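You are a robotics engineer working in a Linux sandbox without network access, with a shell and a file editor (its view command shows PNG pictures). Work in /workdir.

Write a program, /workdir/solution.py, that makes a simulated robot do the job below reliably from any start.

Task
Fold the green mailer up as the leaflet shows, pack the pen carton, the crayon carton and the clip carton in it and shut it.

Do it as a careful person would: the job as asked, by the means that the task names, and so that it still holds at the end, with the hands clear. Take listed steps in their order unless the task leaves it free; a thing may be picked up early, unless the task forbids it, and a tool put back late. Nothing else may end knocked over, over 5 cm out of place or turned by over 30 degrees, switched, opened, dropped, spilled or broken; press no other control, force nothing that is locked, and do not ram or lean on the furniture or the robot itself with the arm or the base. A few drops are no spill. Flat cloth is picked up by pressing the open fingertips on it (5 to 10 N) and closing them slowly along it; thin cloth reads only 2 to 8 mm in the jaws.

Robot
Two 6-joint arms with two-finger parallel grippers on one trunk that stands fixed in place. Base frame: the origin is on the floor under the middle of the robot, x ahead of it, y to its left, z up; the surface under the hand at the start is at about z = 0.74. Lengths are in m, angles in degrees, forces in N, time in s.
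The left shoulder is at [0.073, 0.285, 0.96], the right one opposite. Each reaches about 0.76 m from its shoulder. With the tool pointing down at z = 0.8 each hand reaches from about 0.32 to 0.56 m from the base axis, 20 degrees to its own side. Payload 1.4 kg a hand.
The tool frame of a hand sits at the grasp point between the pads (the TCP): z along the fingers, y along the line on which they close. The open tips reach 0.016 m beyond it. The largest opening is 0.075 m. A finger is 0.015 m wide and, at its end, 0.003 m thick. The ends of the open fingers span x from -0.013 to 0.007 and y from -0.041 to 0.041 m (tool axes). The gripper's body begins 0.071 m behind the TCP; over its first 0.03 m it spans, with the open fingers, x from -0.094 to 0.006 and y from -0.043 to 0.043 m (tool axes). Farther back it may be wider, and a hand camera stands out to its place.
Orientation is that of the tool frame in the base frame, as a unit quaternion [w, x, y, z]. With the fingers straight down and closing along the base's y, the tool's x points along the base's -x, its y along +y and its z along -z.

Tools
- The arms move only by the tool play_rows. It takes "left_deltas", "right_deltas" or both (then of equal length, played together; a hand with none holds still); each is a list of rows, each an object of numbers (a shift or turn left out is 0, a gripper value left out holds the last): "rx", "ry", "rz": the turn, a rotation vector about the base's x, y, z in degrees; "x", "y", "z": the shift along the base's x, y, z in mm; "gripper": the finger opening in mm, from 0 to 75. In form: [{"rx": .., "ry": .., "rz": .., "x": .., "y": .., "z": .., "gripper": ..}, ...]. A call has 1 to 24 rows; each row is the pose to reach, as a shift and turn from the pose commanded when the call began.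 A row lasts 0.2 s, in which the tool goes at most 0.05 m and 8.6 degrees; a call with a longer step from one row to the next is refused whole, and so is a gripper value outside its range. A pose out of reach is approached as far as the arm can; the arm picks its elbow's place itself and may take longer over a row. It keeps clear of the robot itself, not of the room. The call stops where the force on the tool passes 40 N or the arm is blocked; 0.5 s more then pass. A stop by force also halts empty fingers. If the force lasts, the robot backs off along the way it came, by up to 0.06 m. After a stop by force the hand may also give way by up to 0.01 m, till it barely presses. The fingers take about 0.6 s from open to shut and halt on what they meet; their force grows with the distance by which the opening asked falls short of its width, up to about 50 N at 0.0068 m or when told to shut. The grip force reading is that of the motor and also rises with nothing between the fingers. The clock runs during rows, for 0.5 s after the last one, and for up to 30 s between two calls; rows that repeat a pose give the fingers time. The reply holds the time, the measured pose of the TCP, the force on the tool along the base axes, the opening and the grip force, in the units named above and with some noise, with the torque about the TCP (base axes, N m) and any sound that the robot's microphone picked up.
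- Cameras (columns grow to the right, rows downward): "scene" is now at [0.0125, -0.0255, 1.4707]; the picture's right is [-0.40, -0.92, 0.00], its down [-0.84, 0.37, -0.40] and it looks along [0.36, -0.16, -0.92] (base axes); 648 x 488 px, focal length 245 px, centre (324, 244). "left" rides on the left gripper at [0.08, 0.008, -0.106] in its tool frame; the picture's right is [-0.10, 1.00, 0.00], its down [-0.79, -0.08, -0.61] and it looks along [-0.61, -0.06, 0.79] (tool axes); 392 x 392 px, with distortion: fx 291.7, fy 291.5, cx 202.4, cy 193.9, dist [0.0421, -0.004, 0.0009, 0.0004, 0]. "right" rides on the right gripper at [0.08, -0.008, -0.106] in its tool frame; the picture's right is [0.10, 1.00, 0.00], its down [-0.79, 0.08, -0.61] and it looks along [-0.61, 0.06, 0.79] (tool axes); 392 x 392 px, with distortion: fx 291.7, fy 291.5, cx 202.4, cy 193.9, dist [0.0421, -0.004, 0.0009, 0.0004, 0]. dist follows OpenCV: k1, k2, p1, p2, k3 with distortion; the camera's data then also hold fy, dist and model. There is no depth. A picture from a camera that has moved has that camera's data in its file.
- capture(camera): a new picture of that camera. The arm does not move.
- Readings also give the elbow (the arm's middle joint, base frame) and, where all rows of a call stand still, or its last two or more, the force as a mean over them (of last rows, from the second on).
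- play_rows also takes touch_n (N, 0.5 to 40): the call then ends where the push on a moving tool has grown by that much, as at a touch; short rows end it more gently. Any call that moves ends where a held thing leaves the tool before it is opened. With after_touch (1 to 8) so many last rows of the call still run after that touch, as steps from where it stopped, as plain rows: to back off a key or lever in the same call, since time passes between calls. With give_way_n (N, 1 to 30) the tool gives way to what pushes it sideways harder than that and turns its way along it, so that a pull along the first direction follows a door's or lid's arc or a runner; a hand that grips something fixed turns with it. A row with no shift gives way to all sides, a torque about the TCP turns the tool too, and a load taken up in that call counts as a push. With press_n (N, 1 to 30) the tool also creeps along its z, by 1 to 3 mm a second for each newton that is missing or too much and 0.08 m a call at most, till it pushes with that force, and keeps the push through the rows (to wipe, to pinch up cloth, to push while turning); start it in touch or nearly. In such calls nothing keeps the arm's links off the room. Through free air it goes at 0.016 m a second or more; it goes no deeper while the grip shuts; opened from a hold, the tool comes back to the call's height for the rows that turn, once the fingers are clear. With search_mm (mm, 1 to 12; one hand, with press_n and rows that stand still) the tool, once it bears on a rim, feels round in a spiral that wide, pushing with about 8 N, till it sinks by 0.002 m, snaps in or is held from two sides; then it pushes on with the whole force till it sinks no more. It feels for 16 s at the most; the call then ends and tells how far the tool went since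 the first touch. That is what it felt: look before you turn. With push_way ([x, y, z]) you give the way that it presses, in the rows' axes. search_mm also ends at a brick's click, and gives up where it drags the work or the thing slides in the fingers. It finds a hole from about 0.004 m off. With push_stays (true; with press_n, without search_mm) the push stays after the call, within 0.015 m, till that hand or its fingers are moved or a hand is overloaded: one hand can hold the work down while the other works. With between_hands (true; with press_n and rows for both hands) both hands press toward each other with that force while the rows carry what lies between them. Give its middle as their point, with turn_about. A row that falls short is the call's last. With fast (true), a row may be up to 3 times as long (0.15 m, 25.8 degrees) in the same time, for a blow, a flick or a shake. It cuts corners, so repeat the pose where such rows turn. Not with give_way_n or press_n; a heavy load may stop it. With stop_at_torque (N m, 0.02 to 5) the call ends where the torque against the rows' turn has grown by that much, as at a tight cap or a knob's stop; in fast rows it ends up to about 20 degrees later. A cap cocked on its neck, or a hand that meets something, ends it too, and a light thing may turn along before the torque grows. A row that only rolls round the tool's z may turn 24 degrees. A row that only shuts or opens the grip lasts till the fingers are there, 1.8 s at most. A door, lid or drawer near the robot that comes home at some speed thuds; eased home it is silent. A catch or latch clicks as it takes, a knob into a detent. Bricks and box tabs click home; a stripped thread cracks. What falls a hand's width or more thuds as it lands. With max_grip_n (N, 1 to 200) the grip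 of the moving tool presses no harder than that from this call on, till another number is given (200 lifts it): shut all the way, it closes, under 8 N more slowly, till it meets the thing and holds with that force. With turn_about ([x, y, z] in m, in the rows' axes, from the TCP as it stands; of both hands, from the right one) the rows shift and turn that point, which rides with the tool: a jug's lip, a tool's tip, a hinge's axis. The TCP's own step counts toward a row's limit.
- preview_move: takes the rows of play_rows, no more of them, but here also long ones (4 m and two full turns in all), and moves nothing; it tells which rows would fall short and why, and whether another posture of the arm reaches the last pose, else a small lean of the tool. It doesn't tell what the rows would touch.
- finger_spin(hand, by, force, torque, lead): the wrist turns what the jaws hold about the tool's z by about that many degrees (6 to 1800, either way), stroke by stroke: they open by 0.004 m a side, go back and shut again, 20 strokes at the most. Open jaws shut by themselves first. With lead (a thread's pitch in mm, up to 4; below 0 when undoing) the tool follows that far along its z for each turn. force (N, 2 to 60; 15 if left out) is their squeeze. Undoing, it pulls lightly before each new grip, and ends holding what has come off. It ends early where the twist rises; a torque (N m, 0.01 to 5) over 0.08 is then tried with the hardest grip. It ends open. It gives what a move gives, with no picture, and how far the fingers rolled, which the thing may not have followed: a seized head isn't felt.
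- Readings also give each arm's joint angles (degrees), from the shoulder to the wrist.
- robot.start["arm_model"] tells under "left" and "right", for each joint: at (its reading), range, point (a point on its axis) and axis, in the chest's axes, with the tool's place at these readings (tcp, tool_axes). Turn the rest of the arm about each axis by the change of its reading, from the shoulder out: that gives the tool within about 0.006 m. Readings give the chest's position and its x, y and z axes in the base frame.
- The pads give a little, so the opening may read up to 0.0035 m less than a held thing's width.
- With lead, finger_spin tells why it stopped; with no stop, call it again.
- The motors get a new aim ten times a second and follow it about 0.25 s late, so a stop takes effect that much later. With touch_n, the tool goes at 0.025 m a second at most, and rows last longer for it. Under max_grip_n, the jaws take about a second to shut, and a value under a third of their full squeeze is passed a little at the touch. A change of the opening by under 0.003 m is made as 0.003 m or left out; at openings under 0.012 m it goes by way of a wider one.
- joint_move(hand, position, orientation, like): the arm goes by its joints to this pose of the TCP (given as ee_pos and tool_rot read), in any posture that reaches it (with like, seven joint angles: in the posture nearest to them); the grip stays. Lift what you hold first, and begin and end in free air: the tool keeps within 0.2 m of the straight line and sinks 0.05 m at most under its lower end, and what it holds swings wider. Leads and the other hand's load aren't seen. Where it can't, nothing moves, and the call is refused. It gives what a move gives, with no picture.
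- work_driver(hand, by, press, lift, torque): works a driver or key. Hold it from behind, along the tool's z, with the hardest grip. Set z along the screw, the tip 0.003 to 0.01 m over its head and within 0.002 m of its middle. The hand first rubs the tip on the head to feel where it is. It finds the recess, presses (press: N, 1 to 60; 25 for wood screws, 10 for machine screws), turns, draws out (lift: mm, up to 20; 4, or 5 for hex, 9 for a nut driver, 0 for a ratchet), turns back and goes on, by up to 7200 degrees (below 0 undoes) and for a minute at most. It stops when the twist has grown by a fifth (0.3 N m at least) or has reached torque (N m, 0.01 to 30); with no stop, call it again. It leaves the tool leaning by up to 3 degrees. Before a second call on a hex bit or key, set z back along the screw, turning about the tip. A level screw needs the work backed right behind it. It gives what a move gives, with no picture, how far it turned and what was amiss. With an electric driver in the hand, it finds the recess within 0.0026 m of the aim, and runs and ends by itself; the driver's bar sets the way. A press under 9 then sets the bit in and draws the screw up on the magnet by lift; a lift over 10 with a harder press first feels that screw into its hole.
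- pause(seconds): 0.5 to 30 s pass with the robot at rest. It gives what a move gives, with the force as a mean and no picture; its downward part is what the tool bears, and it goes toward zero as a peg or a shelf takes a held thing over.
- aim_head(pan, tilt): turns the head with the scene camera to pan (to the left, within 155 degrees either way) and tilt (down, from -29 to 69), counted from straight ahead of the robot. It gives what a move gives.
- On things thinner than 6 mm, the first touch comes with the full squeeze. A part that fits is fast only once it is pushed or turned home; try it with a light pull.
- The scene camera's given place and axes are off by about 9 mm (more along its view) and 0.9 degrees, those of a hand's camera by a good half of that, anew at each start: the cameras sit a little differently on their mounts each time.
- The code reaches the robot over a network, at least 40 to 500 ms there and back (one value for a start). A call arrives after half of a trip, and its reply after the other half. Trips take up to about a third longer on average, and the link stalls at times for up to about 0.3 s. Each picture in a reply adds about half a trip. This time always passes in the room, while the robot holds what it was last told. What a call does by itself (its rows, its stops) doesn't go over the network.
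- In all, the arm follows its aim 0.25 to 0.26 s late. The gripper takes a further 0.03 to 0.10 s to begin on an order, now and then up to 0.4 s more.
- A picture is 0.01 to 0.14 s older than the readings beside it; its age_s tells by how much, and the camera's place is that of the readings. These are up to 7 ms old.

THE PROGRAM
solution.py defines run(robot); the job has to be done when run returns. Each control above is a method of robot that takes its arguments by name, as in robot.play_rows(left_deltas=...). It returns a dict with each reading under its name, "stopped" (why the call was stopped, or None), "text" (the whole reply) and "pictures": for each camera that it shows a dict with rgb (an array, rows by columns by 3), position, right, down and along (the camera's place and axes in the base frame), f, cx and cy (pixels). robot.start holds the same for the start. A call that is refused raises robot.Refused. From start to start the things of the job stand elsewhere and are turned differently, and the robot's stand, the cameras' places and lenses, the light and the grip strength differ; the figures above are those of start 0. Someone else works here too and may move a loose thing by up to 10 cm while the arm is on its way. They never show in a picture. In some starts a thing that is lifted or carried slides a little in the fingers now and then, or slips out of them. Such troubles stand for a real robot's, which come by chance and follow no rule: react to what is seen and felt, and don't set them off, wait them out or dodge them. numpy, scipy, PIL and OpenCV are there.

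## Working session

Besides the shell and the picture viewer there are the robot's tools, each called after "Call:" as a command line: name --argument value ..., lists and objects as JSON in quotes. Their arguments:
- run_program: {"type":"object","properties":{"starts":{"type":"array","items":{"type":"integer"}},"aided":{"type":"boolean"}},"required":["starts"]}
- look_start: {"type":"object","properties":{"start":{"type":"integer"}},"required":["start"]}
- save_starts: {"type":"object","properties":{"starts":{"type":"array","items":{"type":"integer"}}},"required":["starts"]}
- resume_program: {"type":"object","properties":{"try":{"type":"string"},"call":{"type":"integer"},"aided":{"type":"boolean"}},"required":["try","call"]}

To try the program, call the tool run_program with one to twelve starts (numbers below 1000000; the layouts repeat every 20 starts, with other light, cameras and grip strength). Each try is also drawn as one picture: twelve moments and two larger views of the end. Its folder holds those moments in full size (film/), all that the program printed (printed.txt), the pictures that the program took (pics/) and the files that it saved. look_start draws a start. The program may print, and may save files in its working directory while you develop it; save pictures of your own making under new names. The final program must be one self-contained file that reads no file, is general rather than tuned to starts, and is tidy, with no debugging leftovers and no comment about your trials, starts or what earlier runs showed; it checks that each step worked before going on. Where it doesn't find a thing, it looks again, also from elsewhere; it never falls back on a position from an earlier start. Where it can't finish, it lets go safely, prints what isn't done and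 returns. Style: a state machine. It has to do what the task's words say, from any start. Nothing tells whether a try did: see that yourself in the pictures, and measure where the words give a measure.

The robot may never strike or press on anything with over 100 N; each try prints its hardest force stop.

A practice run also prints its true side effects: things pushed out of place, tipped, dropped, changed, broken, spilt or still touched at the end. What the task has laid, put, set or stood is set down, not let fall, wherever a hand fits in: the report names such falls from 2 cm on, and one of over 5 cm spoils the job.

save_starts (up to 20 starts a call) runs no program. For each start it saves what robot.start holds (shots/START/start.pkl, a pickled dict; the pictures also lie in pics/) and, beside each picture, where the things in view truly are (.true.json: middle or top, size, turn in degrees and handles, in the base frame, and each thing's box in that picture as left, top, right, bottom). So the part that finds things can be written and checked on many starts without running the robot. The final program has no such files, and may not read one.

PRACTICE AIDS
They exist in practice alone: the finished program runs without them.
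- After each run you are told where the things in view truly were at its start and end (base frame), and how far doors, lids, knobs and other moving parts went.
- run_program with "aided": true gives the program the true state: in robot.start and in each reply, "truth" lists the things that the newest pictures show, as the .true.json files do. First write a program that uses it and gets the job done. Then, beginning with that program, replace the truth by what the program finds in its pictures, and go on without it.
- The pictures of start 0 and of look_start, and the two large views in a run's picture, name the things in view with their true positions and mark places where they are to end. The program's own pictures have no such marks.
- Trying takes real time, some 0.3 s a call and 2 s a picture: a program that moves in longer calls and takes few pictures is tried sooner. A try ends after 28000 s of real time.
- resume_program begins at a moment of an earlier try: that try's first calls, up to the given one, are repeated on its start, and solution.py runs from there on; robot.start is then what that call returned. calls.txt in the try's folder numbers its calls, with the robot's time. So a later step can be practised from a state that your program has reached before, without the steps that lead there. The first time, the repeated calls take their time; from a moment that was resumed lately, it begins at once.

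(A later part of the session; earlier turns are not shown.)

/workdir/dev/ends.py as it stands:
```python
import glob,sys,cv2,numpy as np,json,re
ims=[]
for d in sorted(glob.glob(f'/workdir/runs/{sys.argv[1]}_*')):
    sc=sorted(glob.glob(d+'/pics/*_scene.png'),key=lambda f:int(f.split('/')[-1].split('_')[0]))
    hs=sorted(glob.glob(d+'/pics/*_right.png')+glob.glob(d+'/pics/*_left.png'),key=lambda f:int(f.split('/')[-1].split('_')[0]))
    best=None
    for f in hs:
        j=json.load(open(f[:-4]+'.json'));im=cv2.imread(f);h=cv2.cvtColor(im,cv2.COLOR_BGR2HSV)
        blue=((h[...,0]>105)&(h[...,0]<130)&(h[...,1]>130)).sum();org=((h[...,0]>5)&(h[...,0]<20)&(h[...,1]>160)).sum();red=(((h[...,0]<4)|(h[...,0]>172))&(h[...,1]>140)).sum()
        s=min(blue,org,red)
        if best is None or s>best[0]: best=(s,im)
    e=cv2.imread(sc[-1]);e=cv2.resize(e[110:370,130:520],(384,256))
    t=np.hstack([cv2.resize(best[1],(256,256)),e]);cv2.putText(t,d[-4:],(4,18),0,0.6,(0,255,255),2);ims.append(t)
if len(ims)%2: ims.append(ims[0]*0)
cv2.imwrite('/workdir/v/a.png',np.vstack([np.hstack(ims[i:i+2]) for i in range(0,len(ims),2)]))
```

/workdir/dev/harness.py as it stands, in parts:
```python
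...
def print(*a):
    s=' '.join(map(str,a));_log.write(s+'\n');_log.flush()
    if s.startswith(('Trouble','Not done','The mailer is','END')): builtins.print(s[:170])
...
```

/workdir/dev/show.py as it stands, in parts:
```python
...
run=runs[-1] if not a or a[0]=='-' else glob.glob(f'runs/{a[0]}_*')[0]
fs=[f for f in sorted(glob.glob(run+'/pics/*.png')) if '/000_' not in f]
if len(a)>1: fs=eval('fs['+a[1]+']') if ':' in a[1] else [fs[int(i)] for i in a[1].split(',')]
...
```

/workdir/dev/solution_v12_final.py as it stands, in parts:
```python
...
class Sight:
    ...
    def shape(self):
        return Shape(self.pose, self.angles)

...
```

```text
truly, at the start (base frame, m): green mailer middle [0.393, -0.078, 0.741], turned -90.0 degrees; pen carton middle [0.544, 0.161, 0.748], turned -101.0 degrees; green mailer inside top [0.397, -0.078, 0.743], turned -90.0 degrees; crayon carton middle [0.435, 0.24, 0.748], turned -90.0 degrees; clip carton middle [0.405, -0.431, 0.749], turned -60.0 degrees; green mailer right front ear middle [0.302, -0.203, 0.741], turned to -0.0 degrees (shut 90.0, open 0.0); green mailer front wall middle [0.3, -0.078, 0.741], turned to 0.0 degrees (shut 90.0, open 0.0); green mailer right outer wall middle [0.393, -0.218, 0.741], turned to -0.0 degrees (shut 90.0, open 0.0); green mailer right wall top middle [0.394, -0.258, 0.741], turned to 0.0 degrees (shut 90.0, open 0.0); green mailer right inner wall middle [0.394, -0.297, 0.741], turned to 0.0 degrees (shut 90.0, open 0.0); green mailer right back ear middle [0.485, -0.202, 0.741], turned to 0.0 degrees (shut 90.0, open 0.0); yellow t-shirt middle [0.528, 0.529, 0.772], its own corners (two of the hem, then the upper outer ends) [[0.449, 0.525, 0.741], [0.521, 0.533, 0.741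], [0.577, 0.431, 0.741], [0.473, 0.606, 0.741]], the middle of its top edge [0.612, 0.507, 0.745], 21% lying open; green mailer left front ear middle [0.3, 0.047, 0.741], turned to -0.0 degrees (shut 90.0, open 0.0); green mailer back wall middle [0.486, -0.077, 0.741], turned to -0.0 degrees (shut 90.0, open 0.0); green mailer left outer wall middle [0.392, 0.062, 0.741], turned to -0.0 degrees (shut 90.0, open 0.0); green mailer left wall top middle [0.392, 0.102, 0.741], turned to 0.0 degrees (shut 90.0, open 0.0)
truly, at the end (base frame, m): green mailer middle [0.385, -0.041, 0.741], turned -85.0 degrees; green mailer left wall top middle [0.375, 0.058, 0.815], turned to 87.9 degrees (shut 90.0, open 0.0); green mailer right wall top middle [0.394, -0.141, 0.815], turned to 87.8 degrees (shut 90.0, open 0.0); green mailer left outer wall middle [0.375, 0.062, 0.778], turned to 89.6 degrees (shut 90.0, open 0.0); green mailer left lid wing middle [0.378, 0.051, 0.785], turned to 89.2 degrees (shut 90.0, open 0.0); green mailer right outer wall middle [0.395, -0.144, 0.778], turned to 89.6 degrees (shut 90.0, open 0.0); green mailer left inner wall middle [0.376, 0.055, 0.779], turned to 91.6 degrees (shut 90.0, open 0.0); green mailer right lid wing middle [0.396, -0.133, 0.785], turned to 89.2 degrees (shut 90.0, open 0.0); green mailer right inner wall middle [0.394, -0.137, 0.779], turned to 91.7 degrees (shut 90.0, open 0.0); green mailer lid middle [0.385, -0.041, 0.812], turned to 91.4 degrees (shut 90.0, open 0.0); green mailer front wall middle [0.328, -0.047, 0.778], turned to 89.3 degrees (shut 90.0, open 0.0); green mailer back wall middle [0.441, -0.036, 0.778], turned to 91.0 degrees (shut 90.0, open 0.0); sealed card mailer middle [0.593, -0.48,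 0.744], turned -93.0 degrees; yellow t-shirt middle [0.528, 0.529, 0.772], its own corners (two of the hem, then the upper outer ends) [[0.449, 0.525, 0.741], [0.521, 0.533, 0.741], [0.577, 0.431, 0.741], [0.473, 0.606, 0.741]], the middle of its top edge [0.612, 0.507, 0.745], 21% lying open
truly, parts that move: green mailer right front ear turns from 90 (shut) to 0 (open) degrees: -0 at the start, -53.5 to 172 on the way, 89.6 at the end; green mailer front wall turns from 90 (shut) to 0 (open) degrees: 0 at the start, 0 to 154 on the way, 89.3 at the end; green mailer right outer wall turns from 90 (shut) to 0 (open) degrees: -0 at the start, -0 to 90.7 on the way, 89.6 at the end; green mailer right wall top turns from 90 (shut) to 0 (open) degrees: 0 at the start, 0 to 98.7 on the way, 87.8 at the end; green mailer right inner wall turns from 90 (shut) to 0 (open) degrees: 0 at the start, 0 to 109.5 on the way, 91.7 at the end; green mailer right back ear turns from 90 (shut) to 0 (open) degrees: 0 at the start, -1.8 to 172 on the way, 89.6 at the end; green mailer left front ear turns from 90 (shut) to 0 (open) degrees: -0 at the start, -53.5 to 172 on the way, 89.5 at the end; green mailer back wall turns from 90 (shut) to 0 (open) degrees: -0 at the start, -0.2 to 135.6 on the way, 91 at the end
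The mailer is folded, packed and shut.

start 5019: the program ran to its end; ended at 840 s after 515 calls; force stops 0; side effects: none; picture: runs/122_start5019/film.png
truly, at the start (base frame, m): green mailer middle [0.271, -0.072, 0.741], turned -96.0 degrees; pen carton middle [0.46, 0.132, 0.748], turned -116.0 degrees; green mailer inside top [0.275, -0.073, 0.743], turned -96.0 degrees; crayon carton middle [0.335, 0.24, 0.748], turned -90.0 degrees; clip carton middle [0.324, -0.437, 0.749], turned -90.0 degrees; green mailer left wall top middle [0.288, 0.107, 0.741], turned to 0.0 degrees (shut 90.0, open 0.0); green mailer left outer wall middle [0.284, 0.067, 0.741], turned to -0.0 degrees (shut 90.0, open 0.0); green mailer left inner wall middle [0.292, 0.146, 0.741], turned to 0.0 degrees (shut 90.0, open 0.0); green mailer left back ear middle [0.374, 0.043, 0.741], turned to 0.0 degrees (shut 90.0, open 0.0); green mailer left front ear middle [0.192, 0.061, 0.741], turned to -0.0 degrees (shut 90.0, open 0.0); green mailer left lid wing middle [0.465, 0.028, 0.741], turned to 0.0 degrees (shut 90.0, open 0.0); green mailer right outer wall middle [0.257, -0.212, 0.741], turned to -0.0 degrees (shut 90.0, open 0.0); green mailer right back ear middle [0.35, -0.206, 0.741], turned to 0.0 degrees (shut 90.0, open 0.0); green mailer back wall middle [0.363, -0.082, 0.741], turned to -0.0 degrees (shut 90.0, open 0.0); green mailer right wall top middle [0.253, -0.251, 0.741], turned to 0.0 degrees (shut 90.0, open 0.0); green mailer right front ear middle [0.167, -0.188, 0.741], turned to -0.0 degrees (shut 90.0, open 0.0)
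truly, at the end (base frame, m): green mailer middle [0.369, -0.026, 0.741], turned -82.0 degrees; green mailer left wall top middle [0.355, 0.074, 0.815], turned to 87.6 degrees (shut 90.0, open 0.0); green mailer right wall top middle [0.383, -0.125, 0.815], turned to 88.2 degrees (shut 90.0, open 0.0); green mailer left outer wall middle [0.354, 0.077, 0.778], turned to 89.6 degrees (shut 90.0, open 0.0); green mailer right outer wall middle [0.384, -0.128, 0.778], turned to 89.6 degrees (shut 90.0, open 0.0); green mailer left lid wing middle [0.358, 0.066, 0.785], turned to 89.9 degrees (shut 90.0, open 0.0); green mailer left inner wall middle [0.355, 0.07, 0.779], turned to 91.8 degrees (shut 90.0, open 0.0); green mailer right inner wall middle [0.383, -0.121, 0.779], turned to 91.2 degrees (shut 90.0, open 0.0); green mailer right lid wing middle [0.384, -0.116, 0.785], turned to 90.3 degrees (shut 90.0, open 0.0); green mailer lid middle [0.369, -0.026, 0.812], turned to 91.4 degrees (shut 90.0, open 0.0); green mailer front wall middle [0.312, -0.034, 0.778], turned to 89.3 degrees (shut 90.0, open 0.0); green mailer back wall middle [0.424, -0.018, 0.778], turned to 91.0 degrees (shut 90.0, open 0.0); sealed card mailer middle [0.502, -0.51, 0.744], turned -88.0 degrees; yellow t-shirt middle [0.428, 0.529, 0.772], its own corners (two of the hem, then the upper outer ends) [[0.349, 0.525, 0.741], [0.421, 0.533, 0.741], [0.477, 0.431, 0.741], [0.373, 0.606, 0.741]], the middle of its top edge [0.512, 0.507, 0.745], 21% lying open
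truly, parts that move: green mailer left wall top turns from 90 (shut) to 0 (open) degrees: 0 at the start, -0.1 to 98.9 on the way, 87.6 at the end; green mailer left outer wall turns from 90 (shut) to 0 (open) degrees: -0 at the start, -0 to 90.5 on the way, 89.6 at the end; green mailer left inner wall turns from 90 (shut) to 0 (open) degrees: 0 at the start, -0.1 to 107.3 on the way, 91.8 at the end; green mailer left back ear turns from 90 (shut) to 0 (open) degrees: 0 at the start, -3.4 to 172 on the way, 89.5 at the end; green mailer left front ear turns from 90 (shut) to 0 (open) degrees: -0 at the start, -52.5 to 172 on the way, 89.5 at the end; green mailer left lid wing turns from 90 (shut) to 0 (open) degrees: 0 at the start, -1.9 to 166.8 on the way, 89.9 at the end; green mailer right outer wall turns from 90 (shut) to 0 (open) degrees: -0 at the start, -0.7 to 90.7 on the way, 89.6 at the end; green mailer right back ear turns from 90 (shut) to 0 (open) degrees: 0 at the start, -1.1 to 172 on the way, 89.5 at the end
Trouble in "pack": the carton is not between the fingers
The mailer is folded, packed and shut.
```

```bash
cd /workdir; grep -n "#" solution.py | cut -c1-170; grep -n "print(\|open(\|truth\|pickle\|imwrite\|sleep" solution.py; tail -8 solution.py; python3 dev/ends.py 122
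```

```text
37:# ------------------------------------------------------------------ geometry
75:# ------------------------------------------------------------ arm kinematics
82:JOINT_STIFFNESS = vec(80, 80, 80, 10, 10, 10) * 1000        # N mm / rad
83:JOINT_DRAG = np.radians([0.2, 0.62, 0.4, 0.27, 0.36, 0.25])  # lag due to friction
152:# ---------------------------------------------------------------- the mailer
238:                if not (abs(p[1]) > 250 and 16 < abs(p[0]) < 44):      # the tabs
294:# -------------------------------------------------------------------- seeing
445:    # -- matching the outline
726:    for gap in (9, 25):                                   # glare may cut a carton's colour in two
734:# -------------------------------------------------------------------- moving
986:# ------------------------------------------------------------------- the job
1382:        self.require('front wall', 55)                    # from above, all steeper angles look alike
1953:        self.unsure = ()                                  # the creases that the present state works on
684:    def footprint(self):
1585:            offsets = (other.footprint() - carton.centre) @ spin(UP * carton.heading)
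2140:                print('Not done: ' + '; '.join(self.not_done()) + '.')
2145:                print(f'Trouble in "{state}": {trouble}')
2147:        print('The mailer is folded, packed and shut.')
            except (Trouble, self.robot.Refused, ValueError, cv2.error) as trouble:
                print(f'Trouble in "{state}": {trouble}')
                state = 'recover'
        print('The mailer is folded, packed and shut.')


def run(robot):
    Job(robot).run()
```

View /workdir/v/a.png

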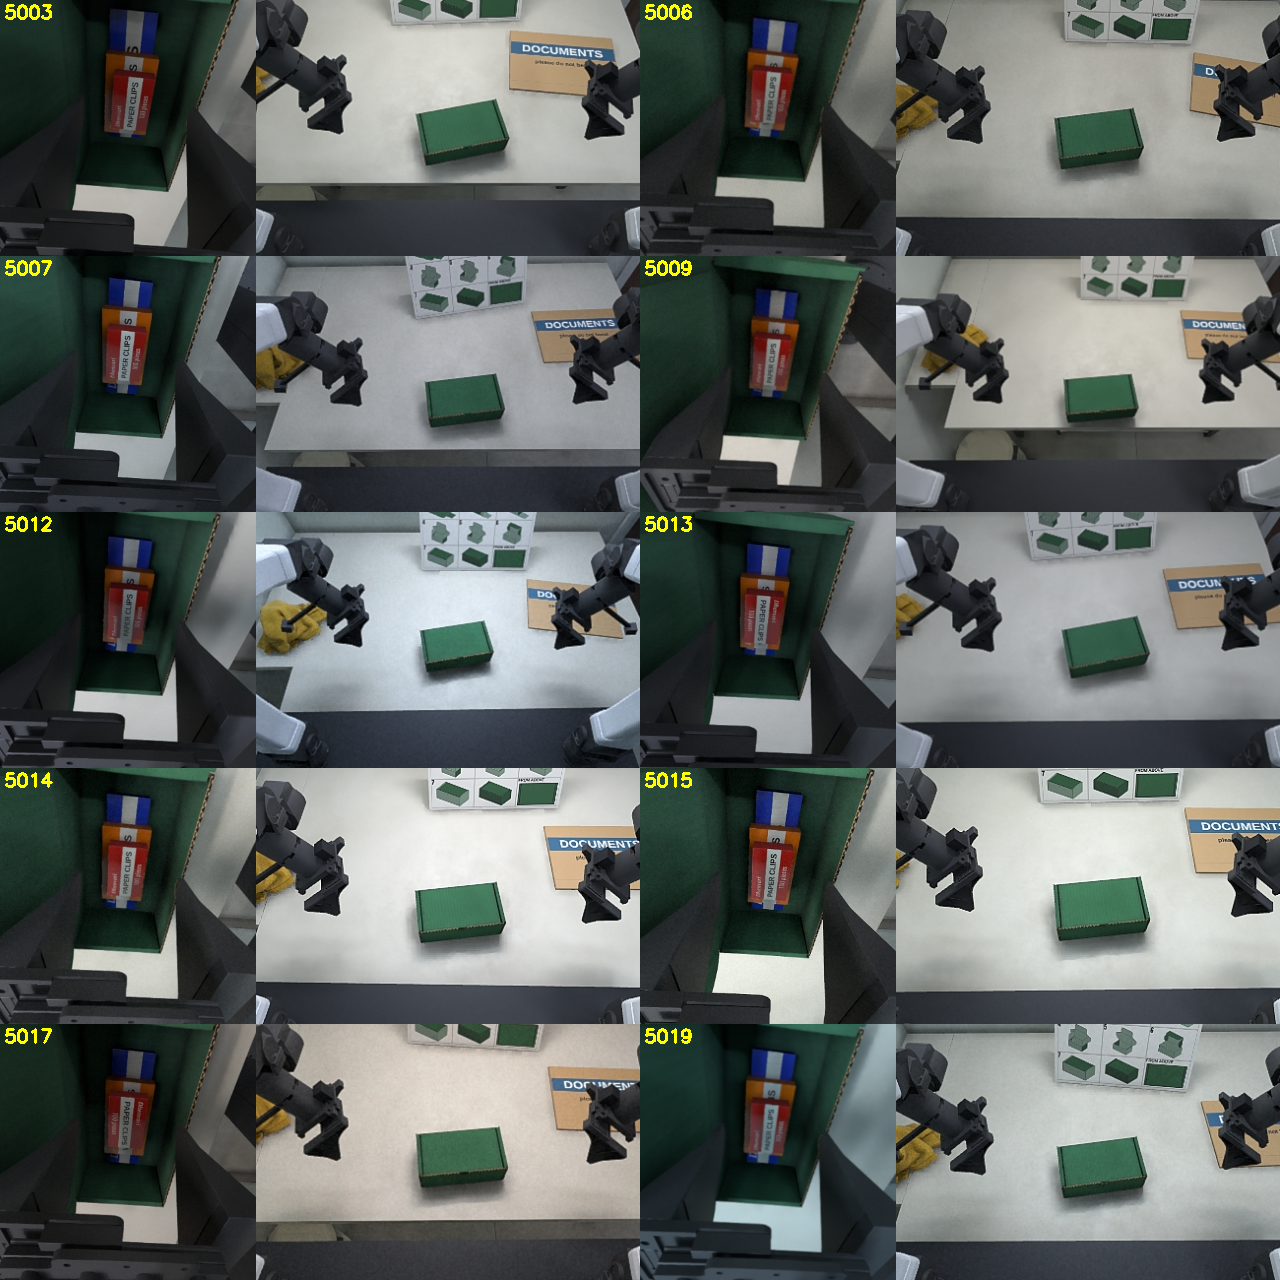

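```bash
cd /workdir; for s in 5006 5012 5015 5019; do echo == $s; grep -n "max_grip_n" runs/122_start$s/calls.txt | wc -l; done; sed -n '380,386p' runs/122_start5012/calls.txt | cut -c1-220; cat runs/122_start5012/pics/$(ls runs/122_start5012/pics | grep left.json | tail -1) | head -c 600
```

```text
== 5006
0
== 5012
0
== 5015
0
== 5019
0
380 572.2 s joint_move
381 574.6 s play_rows
382 574.7 s capture
383 574.8 s capture
384 574.9 s capture
385 575.3 s capture
386 575.4 s capture
{"position": [0.3321, 0.3529, 0.9796], "right": [0.985, 0.1702, -0.0303], "down": [0.0882, -0.344, 0.9348], "along": [0.1487, -0.9234, -0.3539], "f": 291.7, "cx": 202.4, "cy": 193.9, "fy": 291.5, "dist": [0.0421, -0.004, 0.0009, 0.0004, 0], "model": "radial", "age_s": 0.017}
```

```bash
cd /workdir; python3 - <<'EOF'
import glob,cv2,numpy as np
rows=[]
for s in (5006,5012,5015,5019):
    d=f'runs/122_start{s}';L=[l.split() for l in open(d+'/calls.txt') if l[0].isdigit()]
    jm=[i for i,l in enumerate(L) if l[-1]=='joint_move'];k=jm[-2]
    caps=[i for i,l in enumerate(L) if l[-1]=='capture']
    pics=sorted(glob.glob(d+'/pics/*.png'),key=lambda f:int(f.split('/')[-1].split('_')[0]))
    pics=pics[len(pics)-len(caps):]
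    b=[j for j,i in enumerate(caps) if i<k][-1]
    print(s,'calls after last look:',[(l[1],l[-1][:4]) for l in L[caps[b]:k+1]],[p.split('/')[-1] for p in pics[b-1:b+2]])
    ims=[]
    for f in pics[b-1:b+2]:
        im=cv2.imread(f)
        if 'scene' in f: im=im[110:370,100:550]
        ims.append(cv2.resize(im,(400 if 'scene' in f else 230,230)))
    r=np.hstack(ims);r=np.pad(r,((0,0),(0,1200-r.shape[1]),(0,0)))[:,:1040];cv2.putText(r,str(s),(4,18),0,0.6,(0,255,255),2);rows.append(r)
cv2.imwrite('v/b.png',np.vstack(rows))
EOF
```

```text
5006 calls after last look: [('491.5', 'capt'), ('493.7', 'play'), ('495.5', 'play'), ('499.3', 'play'), ('500.9', 'play'), ('503.5', 'play'), ('505.9', 'play'), ('507.7', 'play'), ('510.5', 'play'), ('511.9', 'play'), ('512.8', 'join')] ['356_scene.png', '359_left.png', '373_scene.png']
5012 calls after last look: [('555.1', 'capt'), ('557.2', 'play'), ('559.0', 'play'), ('564.1', 'play'), ('564.9', 'join')] ['397_scene.png', '400_right.png', '410_scene.png']
5015 calls after last look: [('553.7', 'capt'), ('555.8', 'play'), ('557.6', 'play'), ('562.8', 'play'), ('565.2', 'play'), ('568.1', 'play'), ('570.1', 'play'), ('570.9', 'join')] ['389_scene.png', '392_left.png', '402_scene.png']
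5019 calls after last look: [('590.9', 'capt'), ('593.1', 'play'), ('595.0', 'play'), ('601.3', 'play'), ('602.2', 'join')] ['392_scene.png', '395_right.png', '405_scene.png']
```

View /workdir/v/b.png

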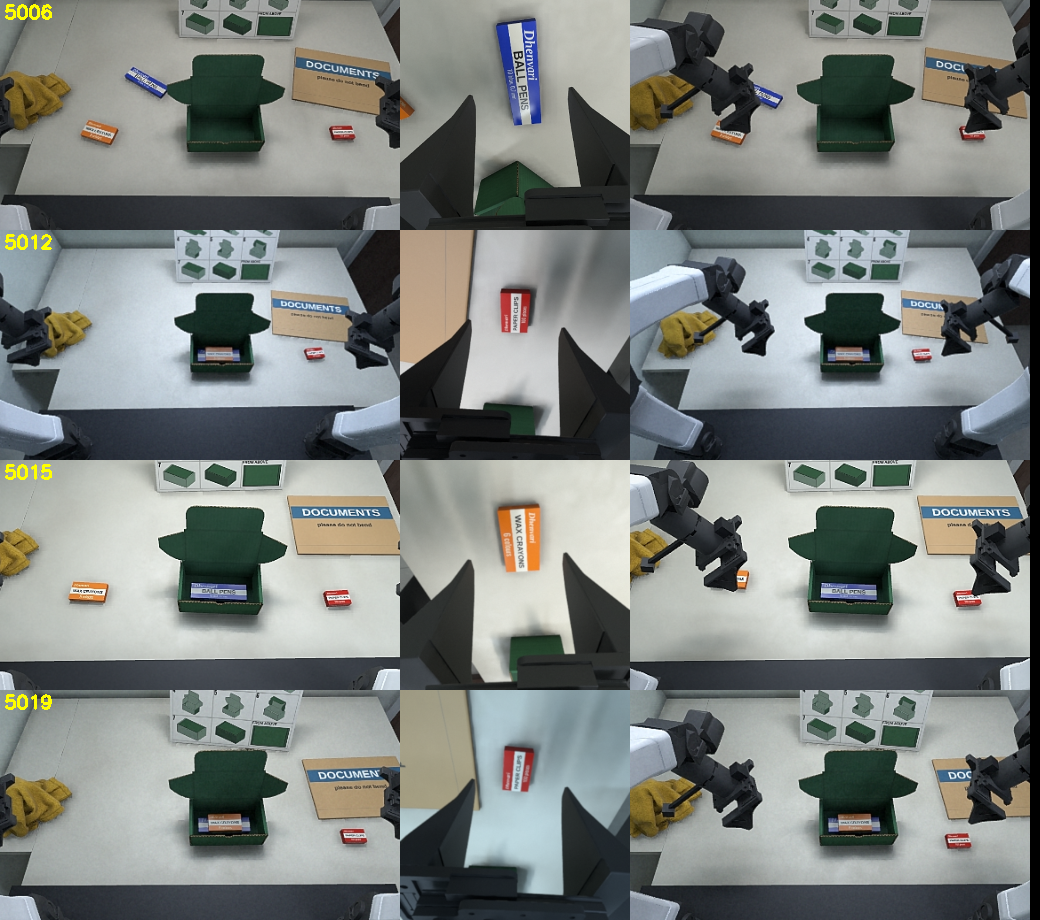

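```bash
cd /workdir; cmp solution.py runs/122_start5019/solution.py && cmp solution.py runs/121_start5000/solution.py && echo same; grep -n "^import\|^from" solution.py
```

```text
same
7:import re
8:from collections import Counter
10:import cv2
11:import numpy as np
12:from scipy.ndimage import map_coordinates
13:from scipy.optimize import least_squares
14:from scipy.spatial.transform import Rotation
15:from scipy.stats import theilslopes
```

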